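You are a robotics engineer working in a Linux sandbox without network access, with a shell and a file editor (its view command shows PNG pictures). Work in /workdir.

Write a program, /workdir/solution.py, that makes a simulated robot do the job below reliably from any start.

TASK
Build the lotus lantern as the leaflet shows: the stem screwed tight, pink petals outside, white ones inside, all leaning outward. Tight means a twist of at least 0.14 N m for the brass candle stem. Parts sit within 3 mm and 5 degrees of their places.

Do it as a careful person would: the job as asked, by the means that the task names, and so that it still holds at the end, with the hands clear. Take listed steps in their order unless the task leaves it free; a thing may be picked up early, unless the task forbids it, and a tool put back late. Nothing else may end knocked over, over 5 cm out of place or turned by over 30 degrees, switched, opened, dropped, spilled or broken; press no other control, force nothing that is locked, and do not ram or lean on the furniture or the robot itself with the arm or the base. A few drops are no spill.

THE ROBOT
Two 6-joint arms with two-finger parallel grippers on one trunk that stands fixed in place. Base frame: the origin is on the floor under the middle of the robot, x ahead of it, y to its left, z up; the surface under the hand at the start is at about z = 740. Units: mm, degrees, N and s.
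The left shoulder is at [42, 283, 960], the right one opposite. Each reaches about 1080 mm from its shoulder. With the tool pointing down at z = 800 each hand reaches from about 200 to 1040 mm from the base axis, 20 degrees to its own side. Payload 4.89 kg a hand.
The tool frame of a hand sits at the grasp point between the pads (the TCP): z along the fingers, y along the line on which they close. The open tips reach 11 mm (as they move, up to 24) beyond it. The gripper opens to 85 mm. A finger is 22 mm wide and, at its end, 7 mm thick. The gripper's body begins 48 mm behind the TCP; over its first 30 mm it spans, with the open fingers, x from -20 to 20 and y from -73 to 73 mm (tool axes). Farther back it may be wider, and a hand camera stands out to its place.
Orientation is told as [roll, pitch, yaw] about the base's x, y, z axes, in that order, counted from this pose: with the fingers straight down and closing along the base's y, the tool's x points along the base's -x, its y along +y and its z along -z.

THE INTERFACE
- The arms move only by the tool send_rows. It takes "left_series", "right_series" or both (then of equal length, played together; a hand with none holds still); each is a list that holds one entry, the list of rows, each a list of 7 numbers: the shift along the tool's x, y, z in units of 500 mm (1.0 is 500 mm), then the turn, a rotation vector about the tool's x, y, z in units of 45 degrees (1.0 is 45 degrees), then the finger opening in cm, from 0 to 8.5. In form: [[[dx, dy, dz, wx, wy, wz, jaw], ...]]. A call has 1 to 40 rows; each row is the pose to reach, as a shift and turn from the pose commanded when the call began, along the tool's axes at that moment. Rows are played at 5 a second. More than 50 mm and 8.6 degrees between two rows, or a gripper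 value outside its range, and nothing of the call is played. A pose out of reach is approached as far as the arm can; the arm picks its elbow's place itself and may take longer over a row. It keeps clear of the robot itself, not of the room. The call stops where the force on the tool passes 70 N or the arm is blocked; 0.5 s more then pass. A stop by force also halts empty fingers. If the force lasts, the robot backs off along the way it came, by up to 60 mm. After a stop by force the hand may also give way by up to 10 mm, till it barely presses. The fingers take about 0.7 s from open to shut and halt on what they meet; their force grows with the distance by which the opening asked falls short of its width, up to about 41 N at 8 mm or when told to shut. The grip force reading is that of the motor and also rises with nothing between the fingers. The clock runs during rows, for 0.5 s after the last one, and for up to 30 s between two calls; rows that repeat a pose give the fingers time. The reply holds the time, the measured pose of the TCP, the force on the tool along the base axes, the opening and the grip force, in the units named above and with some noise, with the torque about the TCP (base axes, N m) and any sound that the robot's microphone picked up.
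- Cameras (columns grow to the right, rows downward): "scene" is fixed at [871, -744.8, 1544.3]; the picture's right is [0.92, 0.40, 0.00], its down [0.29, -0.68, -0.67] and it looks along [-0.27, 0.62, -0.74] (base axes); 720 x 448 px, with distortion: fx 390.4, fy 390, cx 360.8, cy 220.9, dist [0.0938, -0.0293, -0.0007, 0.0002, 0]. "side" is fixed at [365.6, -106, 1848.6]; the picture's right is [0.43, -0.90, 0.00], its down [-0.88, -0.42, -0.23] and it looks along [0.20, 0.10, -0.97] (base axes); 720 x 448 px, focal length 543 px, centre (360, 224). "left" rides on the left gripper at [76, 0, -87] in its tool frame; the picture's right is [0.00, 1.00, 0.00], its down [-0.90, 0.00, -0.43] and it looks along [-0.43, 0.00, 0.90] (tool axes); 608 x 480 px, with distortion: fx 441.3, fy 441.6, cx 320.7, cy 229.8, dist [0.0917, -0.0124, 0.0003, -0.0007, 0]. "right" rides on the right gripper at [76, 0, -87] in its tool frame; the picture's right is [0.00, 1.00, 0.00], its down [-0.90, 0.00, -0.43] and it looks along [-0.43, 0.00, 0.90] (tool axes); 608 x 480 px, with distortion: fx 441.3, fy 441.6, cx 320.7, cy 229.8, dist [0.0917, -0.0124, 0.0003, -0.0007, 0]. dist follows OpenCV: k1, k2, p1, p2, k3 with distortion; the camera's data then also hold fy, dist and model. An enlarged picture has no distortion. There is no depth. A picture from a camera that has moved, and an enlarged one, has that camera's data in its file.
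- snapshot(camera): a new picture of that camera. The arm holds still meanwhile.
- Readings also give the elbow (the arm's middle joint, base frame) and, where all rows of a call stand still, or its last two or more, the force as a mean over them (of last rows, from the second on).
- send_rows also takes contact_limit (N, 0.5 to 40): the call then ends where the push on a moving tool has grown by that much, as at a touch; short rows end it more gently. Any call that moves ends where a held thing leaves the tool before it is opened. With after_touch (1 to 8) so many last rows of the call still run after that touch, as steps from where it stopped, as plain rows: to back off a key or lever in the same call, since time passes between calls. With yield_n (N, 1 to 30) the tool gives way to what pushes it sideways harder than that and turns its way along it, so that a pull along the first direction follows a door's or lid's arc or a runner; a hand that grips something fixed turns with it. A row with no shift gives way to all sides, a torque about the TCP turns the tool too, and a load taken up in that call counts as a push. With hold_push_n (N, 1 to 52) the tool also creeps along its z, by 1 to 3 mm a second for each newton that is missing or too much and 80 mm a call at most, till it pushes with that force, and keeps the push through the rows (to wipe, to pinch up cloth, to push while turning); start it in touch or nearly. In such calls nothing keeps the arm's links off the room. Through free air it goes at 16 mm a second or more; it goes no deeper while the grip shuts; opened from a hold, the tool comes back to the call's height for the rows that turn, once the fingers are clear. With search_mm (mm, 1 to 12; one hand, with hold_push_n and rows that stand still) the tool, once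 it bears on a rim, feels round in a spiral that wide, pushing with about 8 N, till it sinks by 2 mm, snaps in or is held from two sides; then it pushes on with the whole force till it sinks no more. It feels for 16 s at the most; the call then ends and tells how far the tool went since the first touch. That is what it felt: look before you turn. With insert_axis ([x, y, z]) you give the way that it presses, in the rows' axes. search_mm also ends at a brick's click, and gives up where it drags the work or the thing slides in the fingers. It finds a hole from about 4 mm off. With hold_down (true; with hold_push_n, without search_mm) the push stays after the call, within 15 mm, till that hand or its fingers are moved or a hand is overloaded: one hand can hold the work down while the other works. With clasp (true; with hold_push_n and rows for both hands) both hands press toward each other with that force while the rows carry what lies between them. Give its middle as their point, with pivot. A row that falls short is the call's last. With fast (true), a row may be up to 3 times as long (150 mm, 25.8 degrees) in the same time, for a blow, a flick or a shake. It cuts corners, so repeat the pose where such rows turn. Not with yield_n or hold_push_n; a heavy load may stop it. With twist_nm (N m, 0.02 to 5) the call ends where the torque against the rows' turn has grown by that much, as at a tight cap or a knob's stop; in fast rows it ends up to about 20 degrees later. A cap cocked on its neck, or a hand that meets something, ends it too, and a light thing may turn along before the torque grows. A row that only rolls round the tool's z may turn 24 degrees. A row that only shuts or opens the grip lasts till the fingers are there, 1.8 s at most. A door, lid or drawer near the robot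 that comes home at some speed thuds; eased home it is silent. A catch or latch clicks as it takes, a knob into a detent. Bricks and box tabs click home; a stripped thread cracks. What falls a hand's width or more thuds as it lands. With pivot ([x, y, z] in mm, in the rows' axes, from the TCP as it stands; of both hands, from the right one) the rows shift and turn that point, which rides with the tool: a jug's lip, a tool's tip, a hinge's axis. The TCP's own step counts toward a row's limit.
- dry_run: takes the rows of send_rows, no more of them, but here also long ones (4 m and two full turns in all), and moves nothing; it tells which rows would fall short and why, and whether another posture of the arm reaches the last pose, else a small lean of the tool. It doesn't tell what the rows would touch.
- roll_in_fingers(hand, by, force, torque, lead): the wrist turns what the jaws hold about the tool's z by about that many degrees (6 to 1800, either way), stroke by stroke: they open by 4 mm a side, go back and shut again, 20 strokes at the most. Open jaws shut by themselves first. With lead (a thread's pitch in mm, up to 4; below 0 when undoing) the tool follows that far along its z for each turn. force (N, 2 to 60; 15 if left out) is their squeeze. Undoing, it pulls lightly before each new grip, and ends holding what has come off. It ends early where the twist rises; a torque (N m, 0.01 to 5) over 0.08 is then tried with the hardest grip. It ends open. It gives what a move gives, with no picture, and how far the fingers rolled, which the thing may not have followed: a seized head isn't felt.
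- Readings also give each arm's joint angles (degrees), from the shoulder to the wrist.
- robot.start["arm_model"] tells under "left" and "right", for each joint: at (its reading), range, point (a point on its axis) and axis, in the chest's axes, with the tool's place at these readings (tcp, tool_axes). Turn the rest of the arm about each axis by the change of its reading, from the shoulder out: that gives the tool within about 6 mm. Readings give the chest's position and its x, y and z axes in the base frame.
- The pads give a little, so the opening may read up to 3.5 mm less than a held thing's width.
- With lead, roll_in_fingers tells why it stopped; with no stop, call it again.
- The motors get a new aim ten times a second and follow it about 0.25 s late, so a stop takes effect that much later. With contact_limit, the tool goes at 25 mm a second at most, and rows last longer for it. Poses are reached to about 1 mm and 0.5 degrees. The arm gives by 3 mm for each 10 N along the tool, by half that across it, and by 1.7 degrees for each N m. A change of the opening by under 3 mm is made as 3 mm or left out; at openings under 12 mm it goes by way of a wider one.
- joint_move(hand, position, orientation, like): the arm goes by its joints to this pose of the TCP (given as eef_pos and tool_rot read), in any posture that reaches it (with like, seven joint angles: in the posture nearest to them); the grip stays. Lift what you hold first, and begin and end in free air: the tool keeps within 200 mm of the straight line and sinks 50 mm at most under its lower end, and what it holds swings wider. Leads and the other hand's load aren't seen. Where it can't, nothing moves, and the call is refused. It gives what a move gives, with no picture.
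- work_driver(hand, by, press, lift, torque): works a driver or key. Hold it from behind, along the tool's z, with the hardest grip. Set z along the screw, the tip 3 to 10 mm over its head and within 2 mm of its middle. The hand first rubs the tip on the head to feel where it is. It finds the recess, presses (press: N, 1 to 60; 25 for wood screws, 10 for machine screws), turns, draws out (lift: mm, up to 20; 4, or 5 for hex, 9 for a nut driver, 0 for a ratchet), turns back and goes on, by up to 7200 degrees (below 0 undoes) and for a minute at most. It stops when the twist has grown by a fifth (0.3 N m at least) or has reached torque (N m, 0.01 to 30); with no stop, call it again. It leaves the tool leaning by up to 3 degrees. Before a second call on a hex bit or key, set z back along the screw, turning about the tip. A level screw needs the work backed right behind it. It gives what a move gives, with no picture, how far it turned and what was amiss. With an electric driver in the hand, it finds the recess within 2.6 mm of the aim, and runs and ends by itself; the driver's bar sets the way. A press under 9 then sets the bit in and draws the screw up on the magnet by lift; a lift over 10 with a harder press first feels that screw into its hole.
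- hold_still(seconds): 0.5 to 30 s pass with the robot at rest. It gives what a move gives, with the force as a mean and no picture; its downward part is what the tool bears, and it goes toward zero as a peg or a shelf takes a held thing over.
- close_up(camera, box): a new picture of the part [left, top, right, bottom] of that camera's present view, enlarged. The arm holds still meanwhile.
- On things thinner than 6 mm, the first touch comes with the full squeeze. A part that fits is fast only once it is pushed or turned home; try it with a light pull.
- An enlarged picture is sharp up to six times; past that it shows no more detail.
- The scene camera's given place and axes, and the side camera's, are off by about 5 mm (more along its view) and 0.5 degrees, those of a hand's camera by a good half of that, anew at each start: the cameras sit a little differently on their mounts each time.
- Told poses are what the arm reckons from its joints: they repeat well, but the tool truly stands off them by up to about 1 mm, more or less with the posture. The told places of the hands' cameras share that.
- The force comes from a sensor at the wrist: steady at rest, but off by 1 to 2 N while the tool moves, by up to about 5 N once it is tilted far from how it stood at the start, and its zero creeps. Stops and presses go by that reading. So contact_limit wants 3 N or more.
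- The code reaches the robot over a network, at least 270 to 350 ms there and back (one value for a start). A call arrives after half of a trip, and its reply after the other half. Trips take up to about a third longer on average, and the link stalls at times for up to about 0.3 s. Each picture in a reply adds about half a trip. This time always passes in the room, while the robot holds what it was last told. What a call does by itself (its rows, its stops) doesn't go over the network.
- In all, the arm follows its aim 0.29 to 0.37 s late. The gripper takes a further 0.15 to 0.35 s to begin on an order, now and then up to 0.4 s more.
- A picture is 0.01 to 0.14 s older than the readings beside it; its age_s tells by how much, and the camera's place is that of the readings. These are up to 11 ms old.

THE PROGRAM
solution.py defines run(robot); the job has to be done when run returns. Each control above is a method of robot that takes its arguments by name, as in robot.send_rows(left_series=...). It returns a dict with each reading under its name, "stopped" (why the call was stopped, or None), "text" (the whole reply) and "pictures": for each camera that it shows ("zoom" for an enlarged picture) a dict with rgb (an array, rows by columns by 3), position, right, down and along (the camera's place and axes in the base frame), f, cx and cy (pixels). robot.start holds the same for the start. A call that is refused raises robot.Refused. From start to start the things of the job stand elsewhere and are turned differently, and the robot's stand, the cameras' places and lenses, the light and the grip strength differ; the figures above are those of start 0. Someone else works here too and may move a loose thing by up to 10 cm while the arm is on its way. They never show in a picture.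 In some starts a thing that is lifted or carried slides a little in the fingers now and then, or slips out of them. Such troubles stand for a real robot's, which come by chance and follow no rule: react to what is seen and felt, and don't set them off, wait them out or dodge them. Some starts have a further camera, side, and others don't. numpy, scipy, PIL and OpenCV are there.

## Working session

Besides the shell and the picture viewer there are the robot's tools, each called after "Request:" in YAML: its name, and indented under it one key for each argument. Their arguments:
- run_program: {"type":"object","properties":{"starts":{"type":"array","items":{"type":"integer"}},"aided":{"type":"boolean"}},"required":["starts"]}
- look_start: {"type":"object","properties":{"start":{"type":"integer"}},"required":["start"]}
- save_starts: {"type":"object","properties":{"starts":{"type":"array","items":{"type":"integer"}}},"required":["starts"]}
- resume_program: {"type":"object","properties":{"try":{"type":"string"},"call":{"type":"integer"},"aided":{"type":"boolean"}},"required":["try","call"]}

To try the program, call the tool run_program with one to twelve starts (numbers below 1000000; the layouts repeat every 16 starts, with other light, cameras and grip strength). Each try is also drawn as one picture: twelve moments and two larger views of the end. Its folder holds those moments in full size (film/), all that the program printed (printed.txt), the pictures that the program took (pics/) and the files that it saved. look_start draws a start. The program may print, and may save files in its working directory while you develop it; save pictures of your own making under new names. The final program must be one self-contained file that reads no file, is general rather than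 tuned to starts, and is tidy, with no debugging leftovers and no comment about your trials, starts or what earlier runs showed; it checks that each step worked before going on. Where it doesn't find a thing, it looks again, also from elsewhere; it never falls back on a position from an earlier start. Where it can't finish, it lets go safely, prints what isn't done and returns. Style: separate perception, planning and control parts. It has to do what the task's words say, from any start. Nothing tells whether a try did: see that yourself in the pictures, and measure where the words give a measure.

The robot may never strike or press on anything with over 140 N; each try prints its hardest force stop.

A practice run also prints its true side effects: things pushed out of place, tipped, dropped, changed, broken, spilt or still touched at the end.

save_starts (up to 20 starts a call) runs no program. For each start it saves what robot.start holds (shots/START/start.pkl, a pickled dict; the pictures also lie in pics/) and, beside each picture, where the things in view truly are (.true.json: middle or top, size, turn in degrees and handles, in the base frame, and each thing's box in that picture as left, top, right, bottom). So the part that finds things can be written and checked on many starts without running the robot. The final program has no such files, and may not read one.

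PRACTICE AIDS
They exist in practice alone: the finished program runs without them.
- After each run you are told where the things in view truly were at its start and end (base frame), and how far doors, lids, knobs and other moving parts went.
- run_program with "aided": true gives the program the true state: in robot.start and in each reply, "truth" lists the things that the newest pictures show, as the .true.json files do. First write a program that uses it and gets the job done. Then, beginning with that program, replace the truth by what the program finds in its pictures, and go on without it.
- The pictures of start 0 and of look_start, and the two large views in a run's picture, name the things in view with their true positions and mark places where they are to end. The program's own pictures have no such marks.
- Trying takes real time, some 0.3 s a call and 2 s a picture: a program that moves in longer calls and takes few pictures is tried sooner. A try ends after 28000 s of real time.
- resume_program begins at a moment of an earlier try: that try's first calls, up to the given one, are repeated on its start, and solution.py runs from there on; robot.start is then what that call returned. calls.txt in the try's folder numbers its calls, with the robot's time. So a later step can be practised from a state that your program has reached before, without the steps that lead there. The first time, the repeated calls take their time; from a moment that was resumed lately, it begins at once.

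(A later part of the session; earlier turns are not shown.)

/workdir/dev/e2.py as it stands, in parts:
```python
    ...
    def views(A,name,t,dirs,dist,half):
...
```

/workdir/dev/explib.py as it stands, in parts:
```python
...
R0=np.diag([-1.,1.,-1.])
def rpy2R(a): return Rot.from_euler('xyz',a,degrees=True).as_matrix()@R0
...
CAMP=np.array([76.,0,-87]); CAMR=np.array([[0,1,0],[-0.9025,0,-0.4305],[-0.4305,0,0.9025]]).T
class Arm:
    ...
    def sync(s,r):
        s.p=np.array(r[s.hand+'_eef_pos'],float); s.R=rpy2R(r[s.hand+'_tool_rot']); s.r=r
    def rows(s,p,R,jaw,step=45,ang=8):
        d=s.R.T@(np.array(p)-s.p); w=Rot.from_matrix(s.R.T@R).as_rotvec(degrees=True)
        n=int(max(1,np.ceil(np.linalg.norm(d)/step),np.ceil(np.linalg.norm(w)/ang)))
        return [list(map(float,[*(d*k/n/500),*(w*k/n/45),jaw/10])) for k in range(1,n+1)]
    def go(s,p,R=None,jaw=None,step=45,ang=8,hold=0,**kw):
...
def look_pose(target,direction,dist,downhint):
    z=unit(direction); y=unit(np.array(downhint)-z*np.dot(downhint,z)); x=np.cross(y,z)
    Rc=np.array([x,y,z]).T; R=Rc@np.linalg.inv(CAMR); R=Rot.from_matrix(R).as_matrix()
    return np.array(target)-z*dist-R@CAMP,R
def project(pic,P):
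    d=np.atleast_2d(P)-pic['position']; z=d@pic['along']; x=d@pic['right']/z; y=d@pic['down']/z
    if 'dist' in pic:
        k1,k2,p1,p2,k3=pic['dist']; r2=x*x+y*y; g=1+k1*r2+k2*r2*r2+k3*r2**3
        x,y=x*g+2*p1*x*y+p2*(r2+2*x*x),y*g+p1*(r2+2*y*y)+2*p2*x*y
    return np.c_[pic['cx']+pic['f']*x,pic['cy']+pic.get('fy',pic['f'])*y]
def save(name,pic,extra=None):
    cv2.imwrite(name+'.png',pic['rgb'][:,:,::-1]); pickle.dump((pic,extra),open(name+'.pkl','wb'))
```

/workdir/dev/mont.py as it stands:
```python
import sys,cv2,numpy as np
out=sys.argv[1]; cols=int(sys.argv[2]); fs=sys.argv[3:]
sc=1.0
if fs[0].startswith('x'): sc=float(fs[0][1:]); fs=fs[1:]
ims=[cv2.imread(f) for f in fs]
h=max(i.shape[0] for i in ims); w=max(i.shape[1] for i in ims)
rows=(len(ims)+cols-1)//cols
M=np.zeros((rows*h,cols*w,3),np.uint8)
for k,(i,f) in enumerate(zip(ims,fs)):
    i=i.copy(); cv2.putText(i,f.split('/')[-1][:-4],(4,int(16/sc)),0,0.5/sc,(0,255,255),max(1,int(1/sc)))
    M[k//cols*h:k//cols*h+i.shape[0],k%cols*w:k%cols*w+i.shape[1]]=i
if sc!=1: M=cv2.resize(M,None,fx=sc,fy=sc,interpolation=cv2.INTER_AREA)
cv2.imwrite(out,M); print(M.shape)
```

View /workdir/v/a.png

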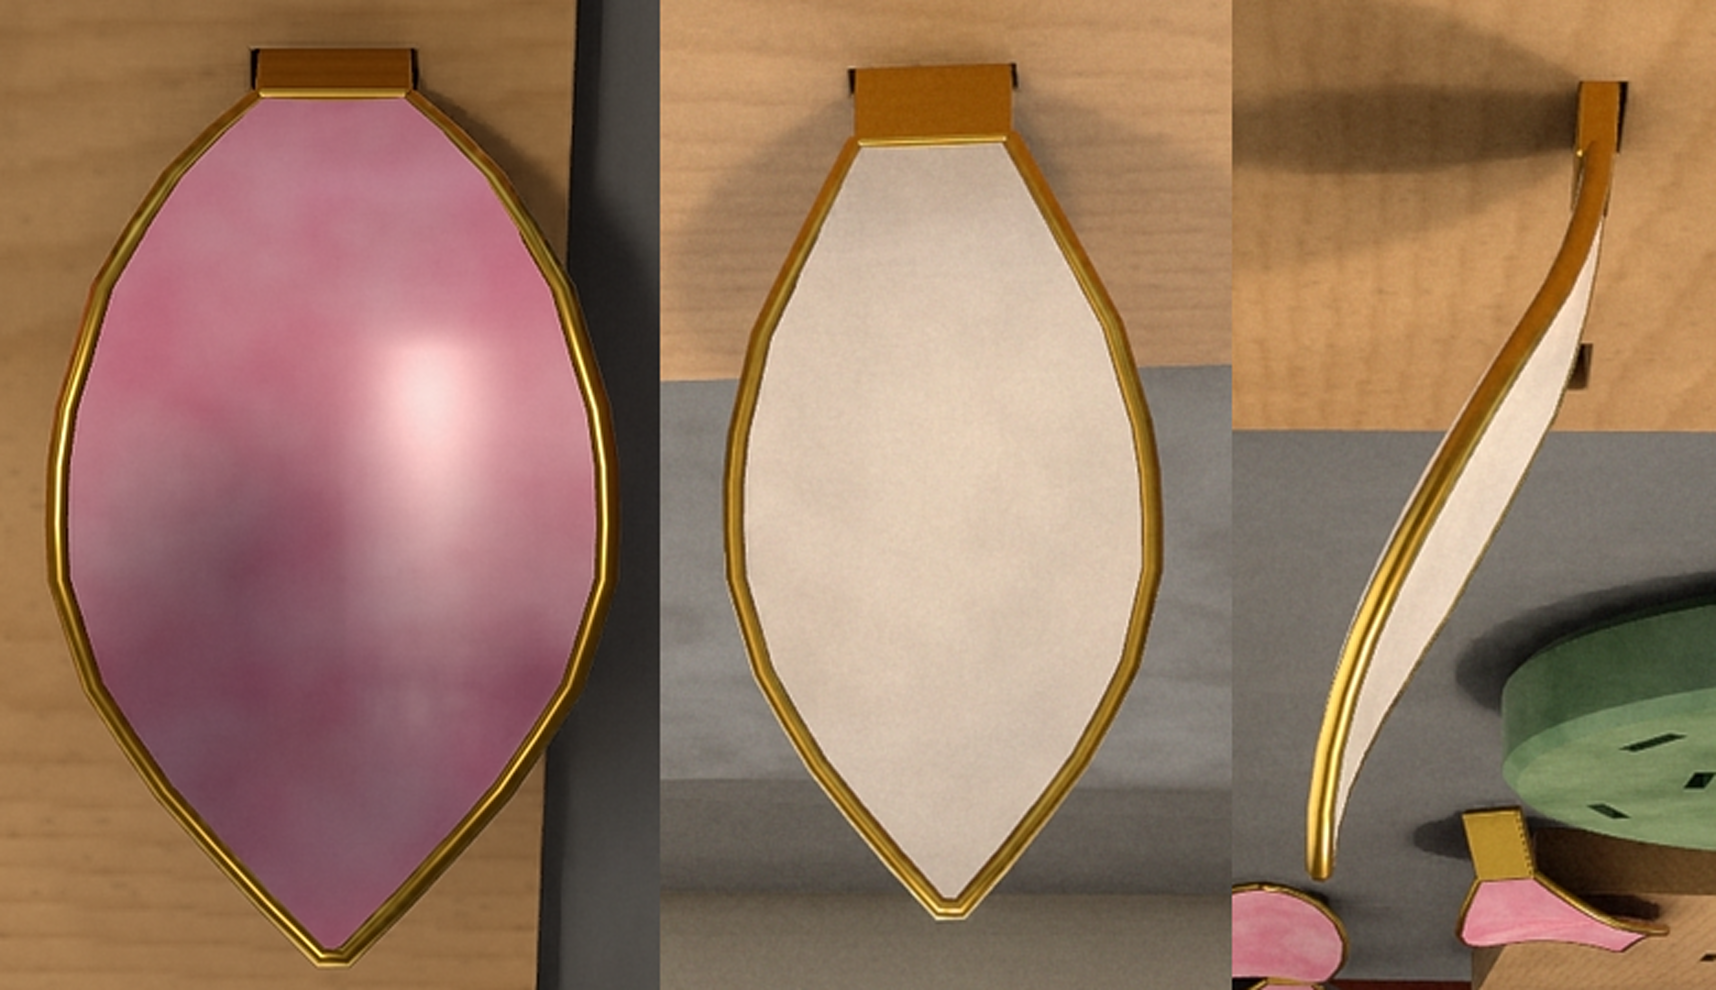

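```bash
cd /workdir; cat > dev/shapefit.py <<'EOF'
import sys,pickle,numpy as np,cv2
sys.path.insert(0,'dev')
from explib import *
from scipy.optimize import least_squares
from scipy.ndimage import map_coordinates, gaussian_filter1d
from scipy.interpolate import CubicSpline
N=20
def init_shape(kind):
    t=np.linspace(0,1,201)
    if kind=='pink':
        th=np.radians(np.interp(t,[0,.1,.25,.5,.7,1],[0,35,58,62,55,32])); L=88; w=np.interp(t,[0,.12,.28,.42,.57,.72,.86,1],[7,14.5,22,25,25.5,22,13,1])
    else:
        th=np.radians(np.interp(t,[0,.3,.55,1],[0,26,24,0])); L=75; w=np.interp(t,[0,.12,.28,.42,.57,.72,.86,1],[7,12,17.5,19.5,19.5,16.5,10,1])
    y=np.cumsum(np.sin(th))*L/201; z=20+np.cumsum(np.cos(th))*L/201
    return np.c_[w,y,z][::10]
def Rm(ax,a): return Rot.from_euler(ax,a,degrees=True).as_matrix()
def nrm(v): return v/np.linalg.norm(v,axis=-1,keepdims=True)
def model_edges(V,r,h,tab,cam):
    """points (petal frame), 3D direction toward the blue side, class"""
    P=[];D=[];K=[]
    f=np.array([.2,.5,.8])[None,:,None]
    for sx in (1,-1):
        A=V*[sx,1,1]
        C=(A[:-1,None]*(1-f)+A[1:,None]*f).reshape(-1,3); T=np.repeat(nrm(np.diff(A,axis=0)),3,0)
        n=nrm(np.c_[0*T[:,0],T[:,2],-T[:,1]]); v=nrm(cam-C); c=(n*v).sum(1); n=n*np.sign(c)[:,None]
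        u=np.cross(n,T); u*=-np.sign(u[:,0]*sx)[:,None]
        m=nrm(np.cross(v,T)); m*=np.sign((m*u).sum(1))[:,None]
        sil=(m*n).sum(1)*r>h
        inner=np.where(sil[:,None],C+r*m,C+np.sqrt(r*r-h*h)*u+h*n)
        ok=np.abs(c)>0.25
        P+=[inner,C-r*m]; D+=[m,-m]; K+=[np.where(ok,0,-1),np.where(np.abs(c)>0.1,1,-1)]
    a,b,l=tab[0]/2,tab[1]/2,tab[2]
    def edge(p,q,n1,n2,k):
        p,q,n1,n2=map(np.array,(p,q,n1,n2)); X=p+(q-p)*np.linspace(.15,.85,k)[:,None]; v=nrm(cam-X)
        s=(v@n1)*(v@n2)<0; m=nrm(np.cross(v,q-p)); m*=np.sign(m@(n1+n2))[:,None]
        P.append(X);D.append(m);K.append(np.where(s,2,-1))
    for sx in (1,-1):
        for sy in (1,-1): edge([sx*a,sy*b,0],[sx*a,sy*b,l],[sx,0,0],[0,sy,0],8)
        edge([sx*a,-b,0],[sx*a,b,0],[sx,0,0],[0,0,-1],3)
        edge([-a,sx*b,0],[a,sx*b,0],[0,sx,0],[0,0,-1],8)
    # tip cap
    X=V[-1]*[0,1,1]+np.zeros((1,3)); v=nrm(cam-X); m=nrm(np.cross(v,[1,0,0])); m*=np.sign(m@(V[-1]-V[-2]))[:,None]
    P.append(X+r*m);D.append(m);K.append(np.array([1]))
    return np.vstack(P),np.vstack(D),np.concatenate(K)
def search(B,uv,n,L):
    s=np.arange(-L-2,L+2.01,.5); t=np.c_[-n[:,1],n[:,0]]
    prof=0
    for o in (-1,0,1):
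        q=uv[:,None]+s[None,:,None]*n[:,None]+o*t[:,None]
        prof=prof+map_coordinates(B,[q[...,1],q[...,0]],order=1,mode='nearest')/3
    g=gaussian_filter1d(prof,1.5,axis=1,order=1)*2
    sc=g*np.exp(-(s/L)**2*.5); sc[:,:4]=-1e9; sc[:,-4:]=-1e9
    i=sc.argmax(1); j=np.arange(len(i)); a,b,c=g[j,i-1],g[j,i],g[j,i+1]
    d=np.clip(.5*(a-c)/np.minimum(a-2*b+c,-1e-6),-1,1)
    return s[i]+d*.5,b
def fit(kind,sets,out):
    V0=init_shape(kind); views=[]; poses=[]
    ctr=np.array([0,69/2-1.75,75/2]) if kind=='pink' else np.array([0,25/2-1.75,93/2])
    for k,(files,c,yaw,phi,zmin) in enumerate(sets):
        R=Rm('z',yaw)@Rm('x',phi); poses.append((R,np.array(c)-R@ctr))
        for f in files:
            pic=pickle.load(open(f+'.pkl','rb'))[0]; views.append((k,pic,f,zmin))
    nP=len(poses); nV=len(views)
    x=np.r_[V0.ravel(),1.5,1.1,15,3.5,20,np.zeros(6+6*nP+3*nV)]
    nS=V0.size
    def unpack(x):
        V=x[:nS].reshape(-1,3); r,h=x[nS:nS+2]; tab=x[nS+2:nS+5]; he=x[nS+5:nS+11]; dp=x[nS+11:nS+11+6*nP].reshape(-1,6); dv=x[nS+11+6*nP:].reshape(-1,3)
        return V,r,min(h,r*.98),tab,he,dp,dv
    def proj(x,i,full=False):
        V,r,h,tab,he,dp,dv=unpack(x); k,pic,f,zmin=views[i]
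        Rc=np.c_[pic['right'],pic['down'],pic['along']]; pc=pic['position']+Rc@he[:3]+dv[i]; Rc=Rc@Rot.from_rotvec(he[3:]/100).as_matrix()
        R=poses[k][0]@Rot.from_rotvec(dp[k,3:]/50).as_matrix(); t=poses[k][1]+dp[k,:3]
        P,D,K=model_edges(V,r,h,tab,R.T@(pc-t))
        pr=lambda P:(lambda c:c[:,:2]/c[:,2:]*pic['f']+[pic['cx'],pic['cy']])((P@R.T+t-pc)@Rc)
        uv=pr(P)
        if not full: return uv
        K=np.where((K==2)&(P[:,2]<zmin),-1,K)
        return uv,nrm(pr(P+.1*D)-uv),K
    for it,L in enumerate([25,25,16,16,10,10,6,6,4,4,3,3]):
        meas=[]
        for i,(k,pic,f,zmin) in enumerate(views):
            uv,n,K=proj(x,i,True); B=pic['rgb'][...,2].astype(float)
            d,g=search(B,uv,n,L); ok=(K>=0)&(g>np.where(K==0,15,4))&(uv.min(1)>5)&(uv[:,0]<600)&(uv[:,1]<474)
            if it<3: ok&=K==0
            meas.append((uv+d[:,None]*n,n,ok))
        def res(x):
            V,r,h,tab,he,dp,dv=unpack(x); out=[]
            for i,(q,n,ok) in enumerate(meas):
                e=((proj(x,i)-q)*n).sum(1)[ok]; s=max(.4,L/5); out.append(np.sign(e)*np.sqrt(2*np.log1p((e/s)**2/2))*s/.5)
            seg=np.linalg.norm(np.diff(V[:,1:],axis=0),axis=1)
            out+=[np.diff(V,2,axis=0).ravel()*(4 if it<3 else .5),np.diff(seg)*20,(V-V0).ravel()*(3 if it<2 else .02),he[:3]/2,he[3:]/.5,dv.ravel()/(.12 if it>1 else .02),[V[0,1]*50,(V[0,2]-tab[2])*50],(x[nS:nS+5]-[1.5,1.1,15,3.5,20])*(30 if it<5 else .5),dp.ravel()*.02]
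            return np.concatenate(out)
        sol=least_squares(res,x,max_nfev=4); x=sol.x
        e=np.concatenate([((proj(x,i)-q)*n).sum(1)[ok] for i,(q,n,ok) in enumerate(meas)]); print(L,len(e),np.median(np.abs(e)).round(3),flush=True)
    V,r,h,tab,he,dp,dv=unpack(x); np.set_printoptions(precision=2,suppress=True,linewidth=150)
    print(V.T,r,h,tab,'\nhe',he,'\ndv',dv.T)
    for k in range(nP):
        R=poses[k][0]@Rot.from_rotvec(dp[k,3:]/50).as_matrix(); t=poses[k][1]+dp[k,:3]
        print('pose',t,Rot.from_matrix(R).as_euler('xyz',degrees=True),'ctr',R@ctr+t,sets[k][1],'rim z',(V@R.T+t)[::2,2])
    pickle.dump((V,r,h,tab),open(out+'.pkl','wb'))
    ims=[]
    for i,(k,pic,f,zmin) in enumerate(views):
        uv,n,K=proj(x,i,True); im=pic['rgb'][:,:,::-1].copy()
        for p,kk in zip(uv,K):
            if kk>=0: cv2.circle(im,tuple((p*16).astype(int)),16,[(255,0,0),(0,255,0),(0,0,255)][kk],-1,cv2.LINE_AA,4)
        cv2.imwrite('v/fit_%s.png'%f.split('/')[-1],im)
d='runs/004_start3/'
if sys.argv[1]=='pink':
    fit('pink',[([d+'ps%d'%i for i in range(6)],[571,306,781],-90,-4,13),([d+'pl0',d+'pl4'],[463,338,742],123,-48,-1),([d+'pr%d'%i for i in range(3)],[536,230,752],-62,-35,-1)],'dev/pink')
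else:
    fit('white',[([d+'ws%d'%i for i in range(5)],[762,-362,792],-86,-4,13),([d+'wl%d'%i for i in (0,2,3,4)],[544,-539,746],-94,109,-1),([d+'wr%d'%i for i in range(3)],[643,-232,751],-27,94,-1)],'dev/white')
EOF
export OMP_NUM_THREADS=1; (time python3 dev/shapefit.py pink > v/pink.txt 2>&1 &  python3 dev/shapefit.py white > v/white.txt 2>&1; wait); cat v/pink.txt v/white.txt
```

```text
25 1238 1.299
25 1232 0.673
16 1216 0.589
16 2608 1.045
10 2596 0.868
10 2597 0.858
6 2602 0.631
6 2594 0.544
4 2576 0.378
4 2559 0.353
3 2546 0.315
3 2545 0.307
[[ 8.44 11.77 15.25 17.86 20.29 22.58 23.74 25.21 26.17 26.61 26.66 26.6  25.44 24.28 22.63 19.89 17.23 13.73  9.93  6.01  1.79]
 [ 0.01  1.3   3.16  5.5   8.33 11.52 15.28 19.09 22.99 26.95 30.91 34.83 38.85 42.77 46.69 50.58 54.34 57.98 61.43 64.58 67.5 ]
 [21.06 25.45 29.63 33.53 37.07 40.28 42.85 45.32 47.57 49.66 51.62 53.52 54.96 56.48 57.91 59.44 61.25 63.29 65.64 68.4  71.43]] 1.368803626115065 1.0704670969308756 [15.74  3.9  21.06] 
he [ 2.78  1.18  0.13 -0.04  0.14 -0.29] 
dv [[ 0.03 -0.08 -0.05  0.05  0.    0.06  0.06 -0.06 -0.26  0.1   0.16]
 [-0.02 -0.28  0.08  0.07  0.06  0.09  0.07 -0.07  0.15 -0.16  0.01]
 [-0.04  0.29  0.1  -0.49  0.05  0.1  -0.13  0.13 -0.17  0.24 -0.07]]
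pose [537.6  305.56 745.17] [ -1.79  -0.19 -90.06] ctr [571.5  305.65 781.64] [571, 306, 781] rim z [766.25 774.75 782.03 787.6  792.09 795.9  798.99 801.68 804.76 808.9  814.47]
pose [504.52 364.19 739.38] [-45.55  -0.16 122.41] ctr [462.56 337.55 742.27] [463, 338, 742] rim z [754.15 757.93 759.46 758.55 756.36 753.55 750.22 746.67 743.54 741.52 741.23]
pose [494.16 207.1  739.52] [-33.03   0.01 -61.78] ctr [536.37 229.75 753.11] [536, 230, 752] rim z [757.17 762.65 766.06 767.12 766.87 765.95 764.43 762.62 761.26 761.07 762.62]
25 1116 1.11
25 1110 0.737
16 1110 0.27
16 2682 0.672
10 2666 0.598
10 2669 0.604
6 2632 0.513
6 2635 0.51
4 2623 0.46
4 2610 0.45
3 2607 0.388
3 2607 0.367
[[ 9.84 11.77 13.72 15.65 17.56 18.58 19.6  20.48 20.9  21.06 21.1  20.75 19.66 18.86 17.12 15.04 12.83  9.96  7.09  4.08  0.86]
 [ 0.01  0.72  1.32  2.22  3.29  4.74  6.25  7.75  9.28 10.82 12.29 13.77 15.36 16.81 18.18 19.44 20.46 21.31 21.87 22.09 21.98]
 [22.91 26.73 30.55 34.28 37.93 41.41 44.81 48.2  51.58 54.94 58.33 61.73 65.09 68.5  71.91 75.35 78.83 82.34 85.88 89.44 92.99]] 1.1742973265856715 0.9706113234216202 [15.59  3.95 22.91] 
he [ 0.31  0.9   3.24  0.34 -0.63 -0.2 ] 
dv [[-0.17 -0.69 -0.07  0.34  0.59 -0.02 -0.16  0.08  0.1  -0.34  0.04  0.3 ]
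 [ 0.31  0.08 -0.47  0.05  0.04 -0.24  0.21  0.02  0.01  0.11 -0.29  0.18]
 [ 0.03 -0.03  0.21 -0.13 -0.08 -0.19  0.39 -0.33  0.13 -0.61  0.12  0.49]]
pose [ 749.11 -363.16  745.93] [ -3.92  -0.38 -86.49] ctr [ 762.97 -362.01  791.58] [762, -362, 792] rim z [768.85 776.41 783.67 790.34 796.89 803.43 809.94 816.54 823.26 830.16 837.21]
pose [ 591.61 -544.16  750.53] [108.96  -0.13 -94.76] ctr [ 544.3  -540.23  745.59] [544, -539, 746] rim z [743.12 741.89 741.36 741.93 742.6  743.25 743.95 744.4  744.3  743.33 741.11]
pose [ 664.25 -191.27  743.06] [ 92.9   -0.59 -26.8 ] ctr [ 642.99 -233.17  751.45] [643, -232, 751] rim z [742.02 742.98 744.62 747.24 749.94 752.6  755.31 757.77 759.65 760.64 760.33]
real	0m57.862s
user	0m56.959s
sys	0m0.171s
```

```bash
cd /workdir/v; python3 ../dev/mont.py a.png 3 fit_ps1.png fit_pl0.png fit_pr2.png fit_ws1.png fit_wl0.png fit_wl2.png
```

```text
(960, 1824, 3)
```

View /workdir/v/a.png

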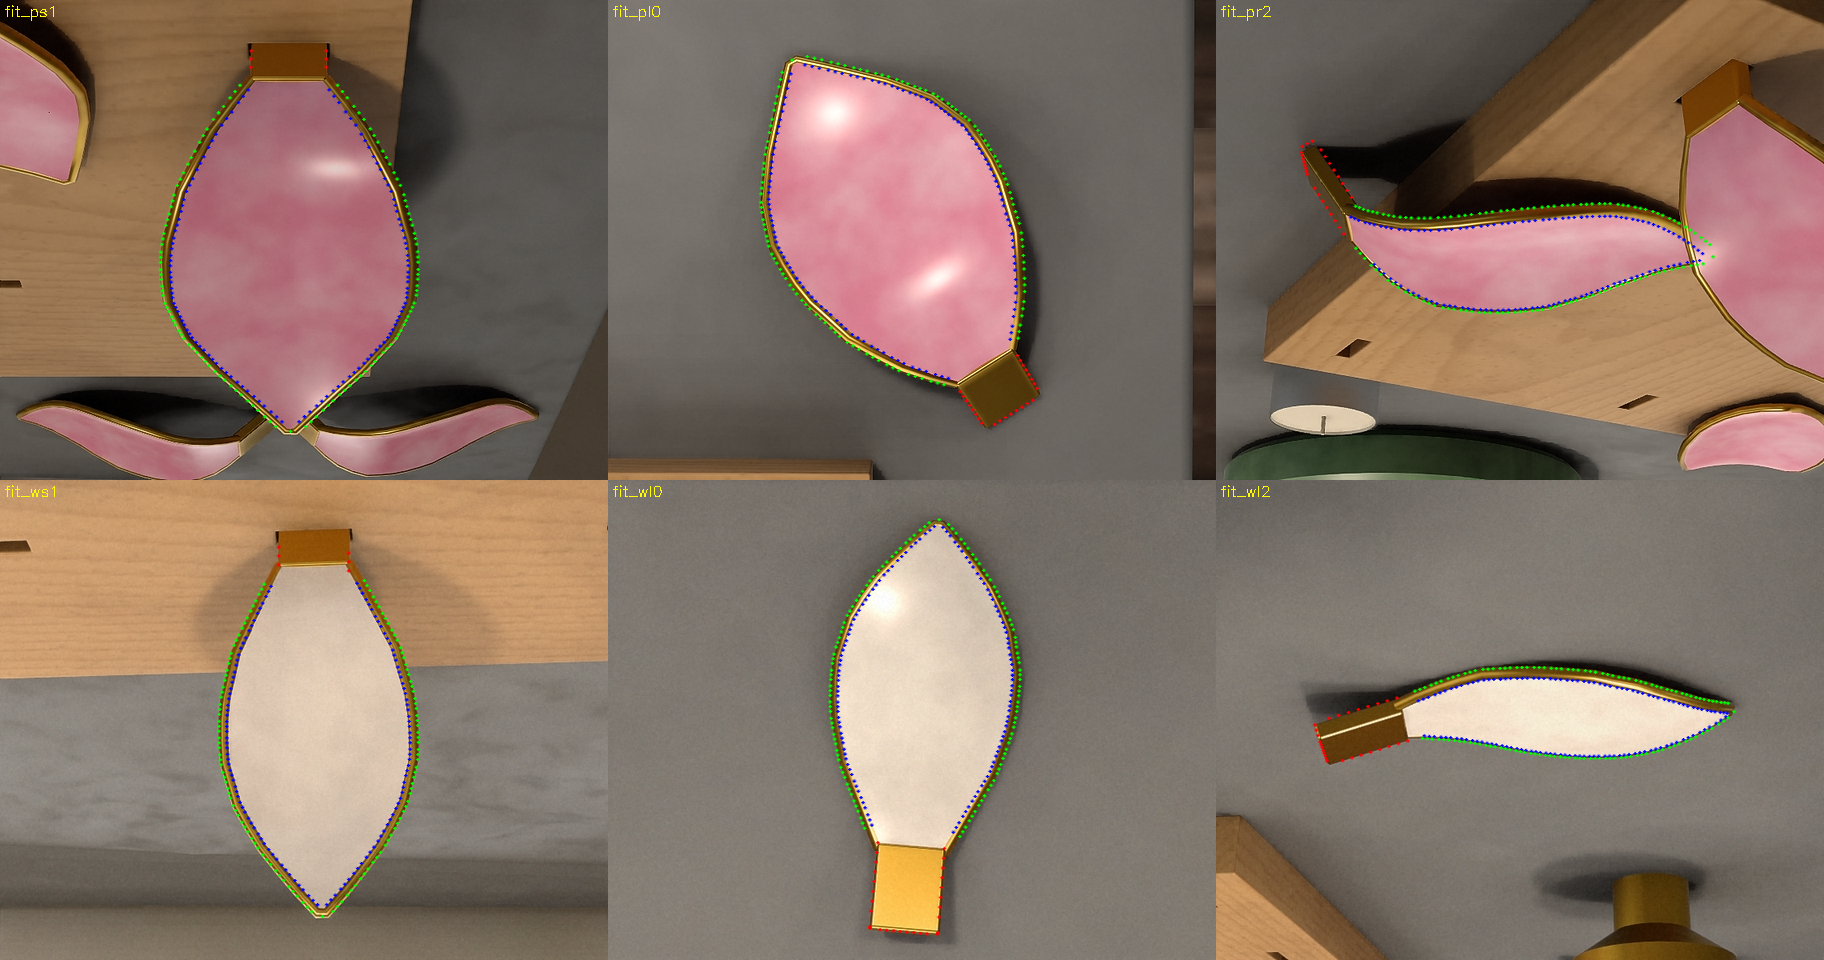

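```bash
cd /workdir; cat > dev/e3.py <<'EOF'
def run(robot):
    s=robot.start
    L=Arm(robot,'left',s); R=Arm(robot,'right',s)
    def views(A,name,t,dirs,half):
        for i,(az,el,dist) in enumerate(dirs):
            a,e=np.radians([az,el]); d=np.array([np.cos(a)*np.cos(e),np.sin(a)*np.cos(e),-np.sin(e)]); h=np.array([np.cos(a)*np.sin(e),np.sin(a)*np.sin(e),np.cos(e)])
            p,Q=look_pose(t,d,dist,h)
            r=A.go(p,Q,hold=2)
            pp=np.array(r[A.hand+'_eef_pos']); QQ=rpy2R(r[A.hand+'_tool_rot'])
            print(name,i,(pp-p).round(1),Rot.from_matrix(QQ@Q.T).as_rotvec(degrees=True).round(1),r[A.hand+'_joint angles'])
            c=(QQ@CAMR).T@(np.array(t)-pp-QQ@CAMP); u,v=320.7+441.3*c[0]/c[2],229.8+441.3*c[1]/c[2]; hh=half*441/dist
            r=robot.close_up(camera=A.hand,box=[int(u-hh*1.27),int(v-hh),int(u+hh*1.27),int(v+hh)]); save('%s%d'%(name,i),r['pictures']['zoom'],(pp,QQ))
        A.go([*A.p[:2],max(A.p[2],950)])
    D=[(0,64.5,300),(70,64.5,300),(140,64.5,300),(70,80,240),(0,88,300),(0,45,240),(-70,64.5,240),(-140,64.5,300),(-70,50,260),(0,64.5,200)]
    R.go([500,-450,1050])
    views(L,'bl',[703,-14,760],D,90)
    L.go([550,400,1000],R0)
    views(R,'br',[703,-14,760],D,90)
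    R.go([560,-300,1000],R0)
    # small moves
    for d in [[.3,0,0],[.3,0,0],[0,.3,0],[-.3,0,0],[0,0,-.5],[0,-1,0],[0,0,0]]:
        r=R.go(R.p+d); print(R.p,r['right_eef_pos'],r['right_tool_rot'],r['time_s'])
    # look at the left gripper
    R.go([560,-300,1000],R0)
    for i,(yaw,jaw) in enumerate([(0,85),(90,85),(90,44),(90,15)]):
        L.go([560,200,960],rpy2R([0,0,yaw]),jaw=jaw,hold=4)
        p,Q=look_pose([560,200,1030],[0,1,-0.15],420,[0,0,1])
        if i==0: R.go(R.p,rpy2R([0,0,90]))
        R.go(p,Q)
        r=robot.close_up(camera='right',box=[130,50,510,350]); save('g%d'%i,r['pictures']['zoom'],(L.p,L.R))
    R.go([560,-300,1000],rpy2R([0,0,90])); R.go([560,-300,1000],R0); L.go([560,400,1000],R0)
    # touch the table
    for jaw in (85,56,25,0):
        R.go([680,-520,790],R0,jaw=jaw,hold=3); R.go([680,-520,772])
        r=R.go([680,-520,745],step=3,contact_limit=4); print(jaw,r['text'].split('\n')[0],r['stopped'],r['right_eef_pos'],r['right_ft_force'],r['right_width'])
        r=robot.hold_still(seconds=0.6); print(r['right_eef_pos'],r['right_ft_force'])
        R.sync(r); r=R.go(R.p+[0,0,10]); print(R.p,r['right_eef_pos'],r['right_ft_force'])
    print(r['text'])
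    R.go([680,-520,900])
    print(robot.dry_run(left_series=[L.rows([342,268,848],rpy2R([0,-39,30]),85)])['text'])
    print(robot.dry_run(left_series=[L.rows([393,459,930],rpy2R([0,-39,-60]),85)])['text'])
    print(robot.dry_run(right_series=[R.rows([404,-539,846],rpy2R([0,-39,0]),85)]))
EOF
cat dev/explib.py dev/e3.py > solution.py
```

```text
(no output)
```

Request:
run_program:
  starts: [0]
  aided: true

```text
start 0: the program ran to its end; ended at 152 s after 93 calls; force stops 0; side effects: none; picture: runs/005_start0/film.png
truly, at the start (base frame, mm): lantern base middle [703.0, -14.0, 756.0], turned 96.0 degrees; amber glass liner middle [779.0, 142.0, 748.0], turned 57.0 degrees; tall tealight middle [456.0, -327.0, 750.0], turned -15.0 degrees; pink petal middle [661.0, 338.0, 752.0], turned 120.0 degrees; pink petal middle [821.0, 291.0, 742.0], turned -153.0 degrees; pink petal middle [445.0, 22.0, 742.0], turned -72.0 degrees; pink petal middle [466.0, 183.0, 742.0], turned -22.0 degrees; pink petal middle [449.0, 302.0, 742.0], turned 119.0 degrees; pink petal middle [547.0, 342.0, 752.0], turned 118.0 degrees; white petal middle [537.0, 11.0, 746.0], turned -92.0 degrees; white petal middle [467.0, -433.0, 746.0], turned 84.0 degrees; white petal middle [577.0, -534.0, 746.0], turned 105.0 degrees; white petal middle [767.0, -272.0, 746.0], turned 170.0 degrees; white petal middle [514.0, -105.0, 746.0], turned 7.0 degrees; white petal middle [653.0, -176.0, 746.0], turned 152.0 degrees; brass candle stem middle [451.0, -251.0, 758.0], turned -130.0 degrees
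truly, at the end (base frame, mm): lantern base middle [703.0, -14.0, 756.0], turned 96.0 degrees; amber glass liner middle [779.0, 142.0, 748.0], turned 57.0 degrees; tall tealight middle [456.0, -327.0, 750.0], turned -15.0 degrees; pink petal middle [661.0, 338.0, 752.0], turned 120.0 degrees; pink petal middle [821.0, 291.0, 742.0], turned -153.0 degrees; pink petal middle [445.0, 22.0, 742.0], turned -72.0 degrees; pink petal middle [466.0, 183.0, 742.0], turned -22.0 degrees; pink petal middle [449.0, 302.0, 742.0], turned 119.0 degrees; pink petal middle [547.0, 342.0, 752.0], turned 118.0 degrees; white petal middle [537.0, 11.0, 746.0], turned -92.0 degrees; white petal middle [467.0, -433.0, 746.0], turned 84.0 degrees; white petal middle [577.0, -534.0, 746.0], turned 105.0 degrees; white petal middle [767.0, -272.0, 746.0], turned 170.0 degrees; white petal middle [514.0, -105.0, 746.0], turned 7.0 degrees; white petal middle [653.0, -176.0, 746.0], turned 152.0 degrees; brass candle stem middle [451.0, -251.0, 758.0], turned -130.0 degrees
the last pose)", 'right hand would fall short': "row 7 (row 7: the arm would meet the robot's body; short by 35.0 mm and 5.0 degrees; another posture of the arm reaches the last pose)", 'truth': [{'name': 'lantern base', 'centre': [703.0, -14.0, 756.0], 'size': [170.0, 170.0, 33.0], 'yaw': 96.0, 'tilt': 0, 'foot_top_z': [740.0, 773.0]}, {'name': 'amber glass liner', 'centre': [779.0, 142.0, 748.0], 'size': [47.0, 47.0, 16.0], 'yaw': 57.0, 'tilt': 0, 'foot_top_z': [740.0, 756.0]}, {'name': 'tall tealight', 'centre': [456.0, -327.0, 750.0], 'size': [38.0, 38.0, 20.0], 'yaw': -15.0, 'tilt': 0, 'foot_top_z': [740.0, 760.0]}, {'name': 'pink petal', 'centre': [661.0, 338.0, 752.0], 'size': [54.0, 69.0, 75.0], 'yaw': 120.0, 'tilt':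 35, 'foot_top_z': [702.0, 803.0]}, {'name': 'pink petal', 'centre': [821.0, 291.0, 742.0], 'size': [54.0, 69.0, 75.0], 'yaw': -153.0, 'tilt': 48, 'foot_top_z': [691.0, 792.0]}, {'name': 'pink petal', 'centre': [445.0, 22.0, 742.0], 'size': [54.0, 69.0, 75.0], 'yaw': -72.0, 'tilt': 48, 'foot_top_z': [691.0, 792.0]}, {'name': 'pink petal', 'centre': [466.0, 183.0, 742.0], 'size': [54.0, 69.0, 75.0], 'yaw': -22.0, 'tilt': 48, 'foot_top_z': [691.0, 792.0]}, {'name': 'pink petal', 'centre': [449.0, 302.0, 742.0], 'size': [54.0, 69.0, 75.0], 'yaw': 119.0, 'tilt': 48, 'foot_top_z': [691.0, 792.0]}, {'name': 'pink petal', 'centre': [547.0, 342.0, 752.0], 'size': [54.0, 69.0, 75.0], 'yaw': 118.0, 'tilt': 35, 'foot_top_z': [702.0, 803.0]}, {'name': 'white petal', 'centre': [537.0, 11.0, 746.0], 'size': [42.0, 25.0, 93.0], 'yaw': -92.0, 'tilt': 109, 'foot_top_z': [718.0, 773.0]}, {'name': 'white petal', 'centre': [467.0, -433.0, 746.0], 'size': [42.0, 25.0, 93.0], 'yaw': 84.0, 'tilt': 109, 'foot_top_z': [718.0, 773.0]}, {'name': 'white petal', 'centre': [577.0, -534.0, 746.0], 'size': [42.0, 25.0, 93.0], 'yaw': 105.0, 'tilt': 109, 'foot_top_z': [718.0, 773.0]}, {'name': 'white petal', 'centre': [767.0, -272.0, 746.0], 'size': [42.0, 25.0, 93.0], 'yaw': 170.0, 'tilt': 109, 'foot_top_z': [718.0, 773.0]}, {'name': 'white petal', 'centre': [514.0, -105.0, 746.0], 'size': [42.0, 25.0, 93.0], 'yaw': 7.0, 'tilt': 109, 'foot_top_z': [718.0, 773.0]}, {'name': 'white petal', 'centre': [653.0, -176.0, 746.0], 'size': [42.0, 25.0, 93.0], 'yaw': 152.0, 'tilt': 109, 'foot_top_z': [718.0, 773.0]}, {'name': 'brass candle stem', 'centre': [451.0, -251.0, 758.0], 'size': [55.0, 55.0, 36.0], 'yaw': -130.0, 'tilt': 0, 'foot_top_z': [740.0, 776.0]}], 'pictures': {}}
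```

```bash
cd /workdir/runs/005_start0; python3 ../../dev/mont.py ../../v/a.png 3 g?.png bl0.png br5.png
```

```text
(960, 1824, 3)
```

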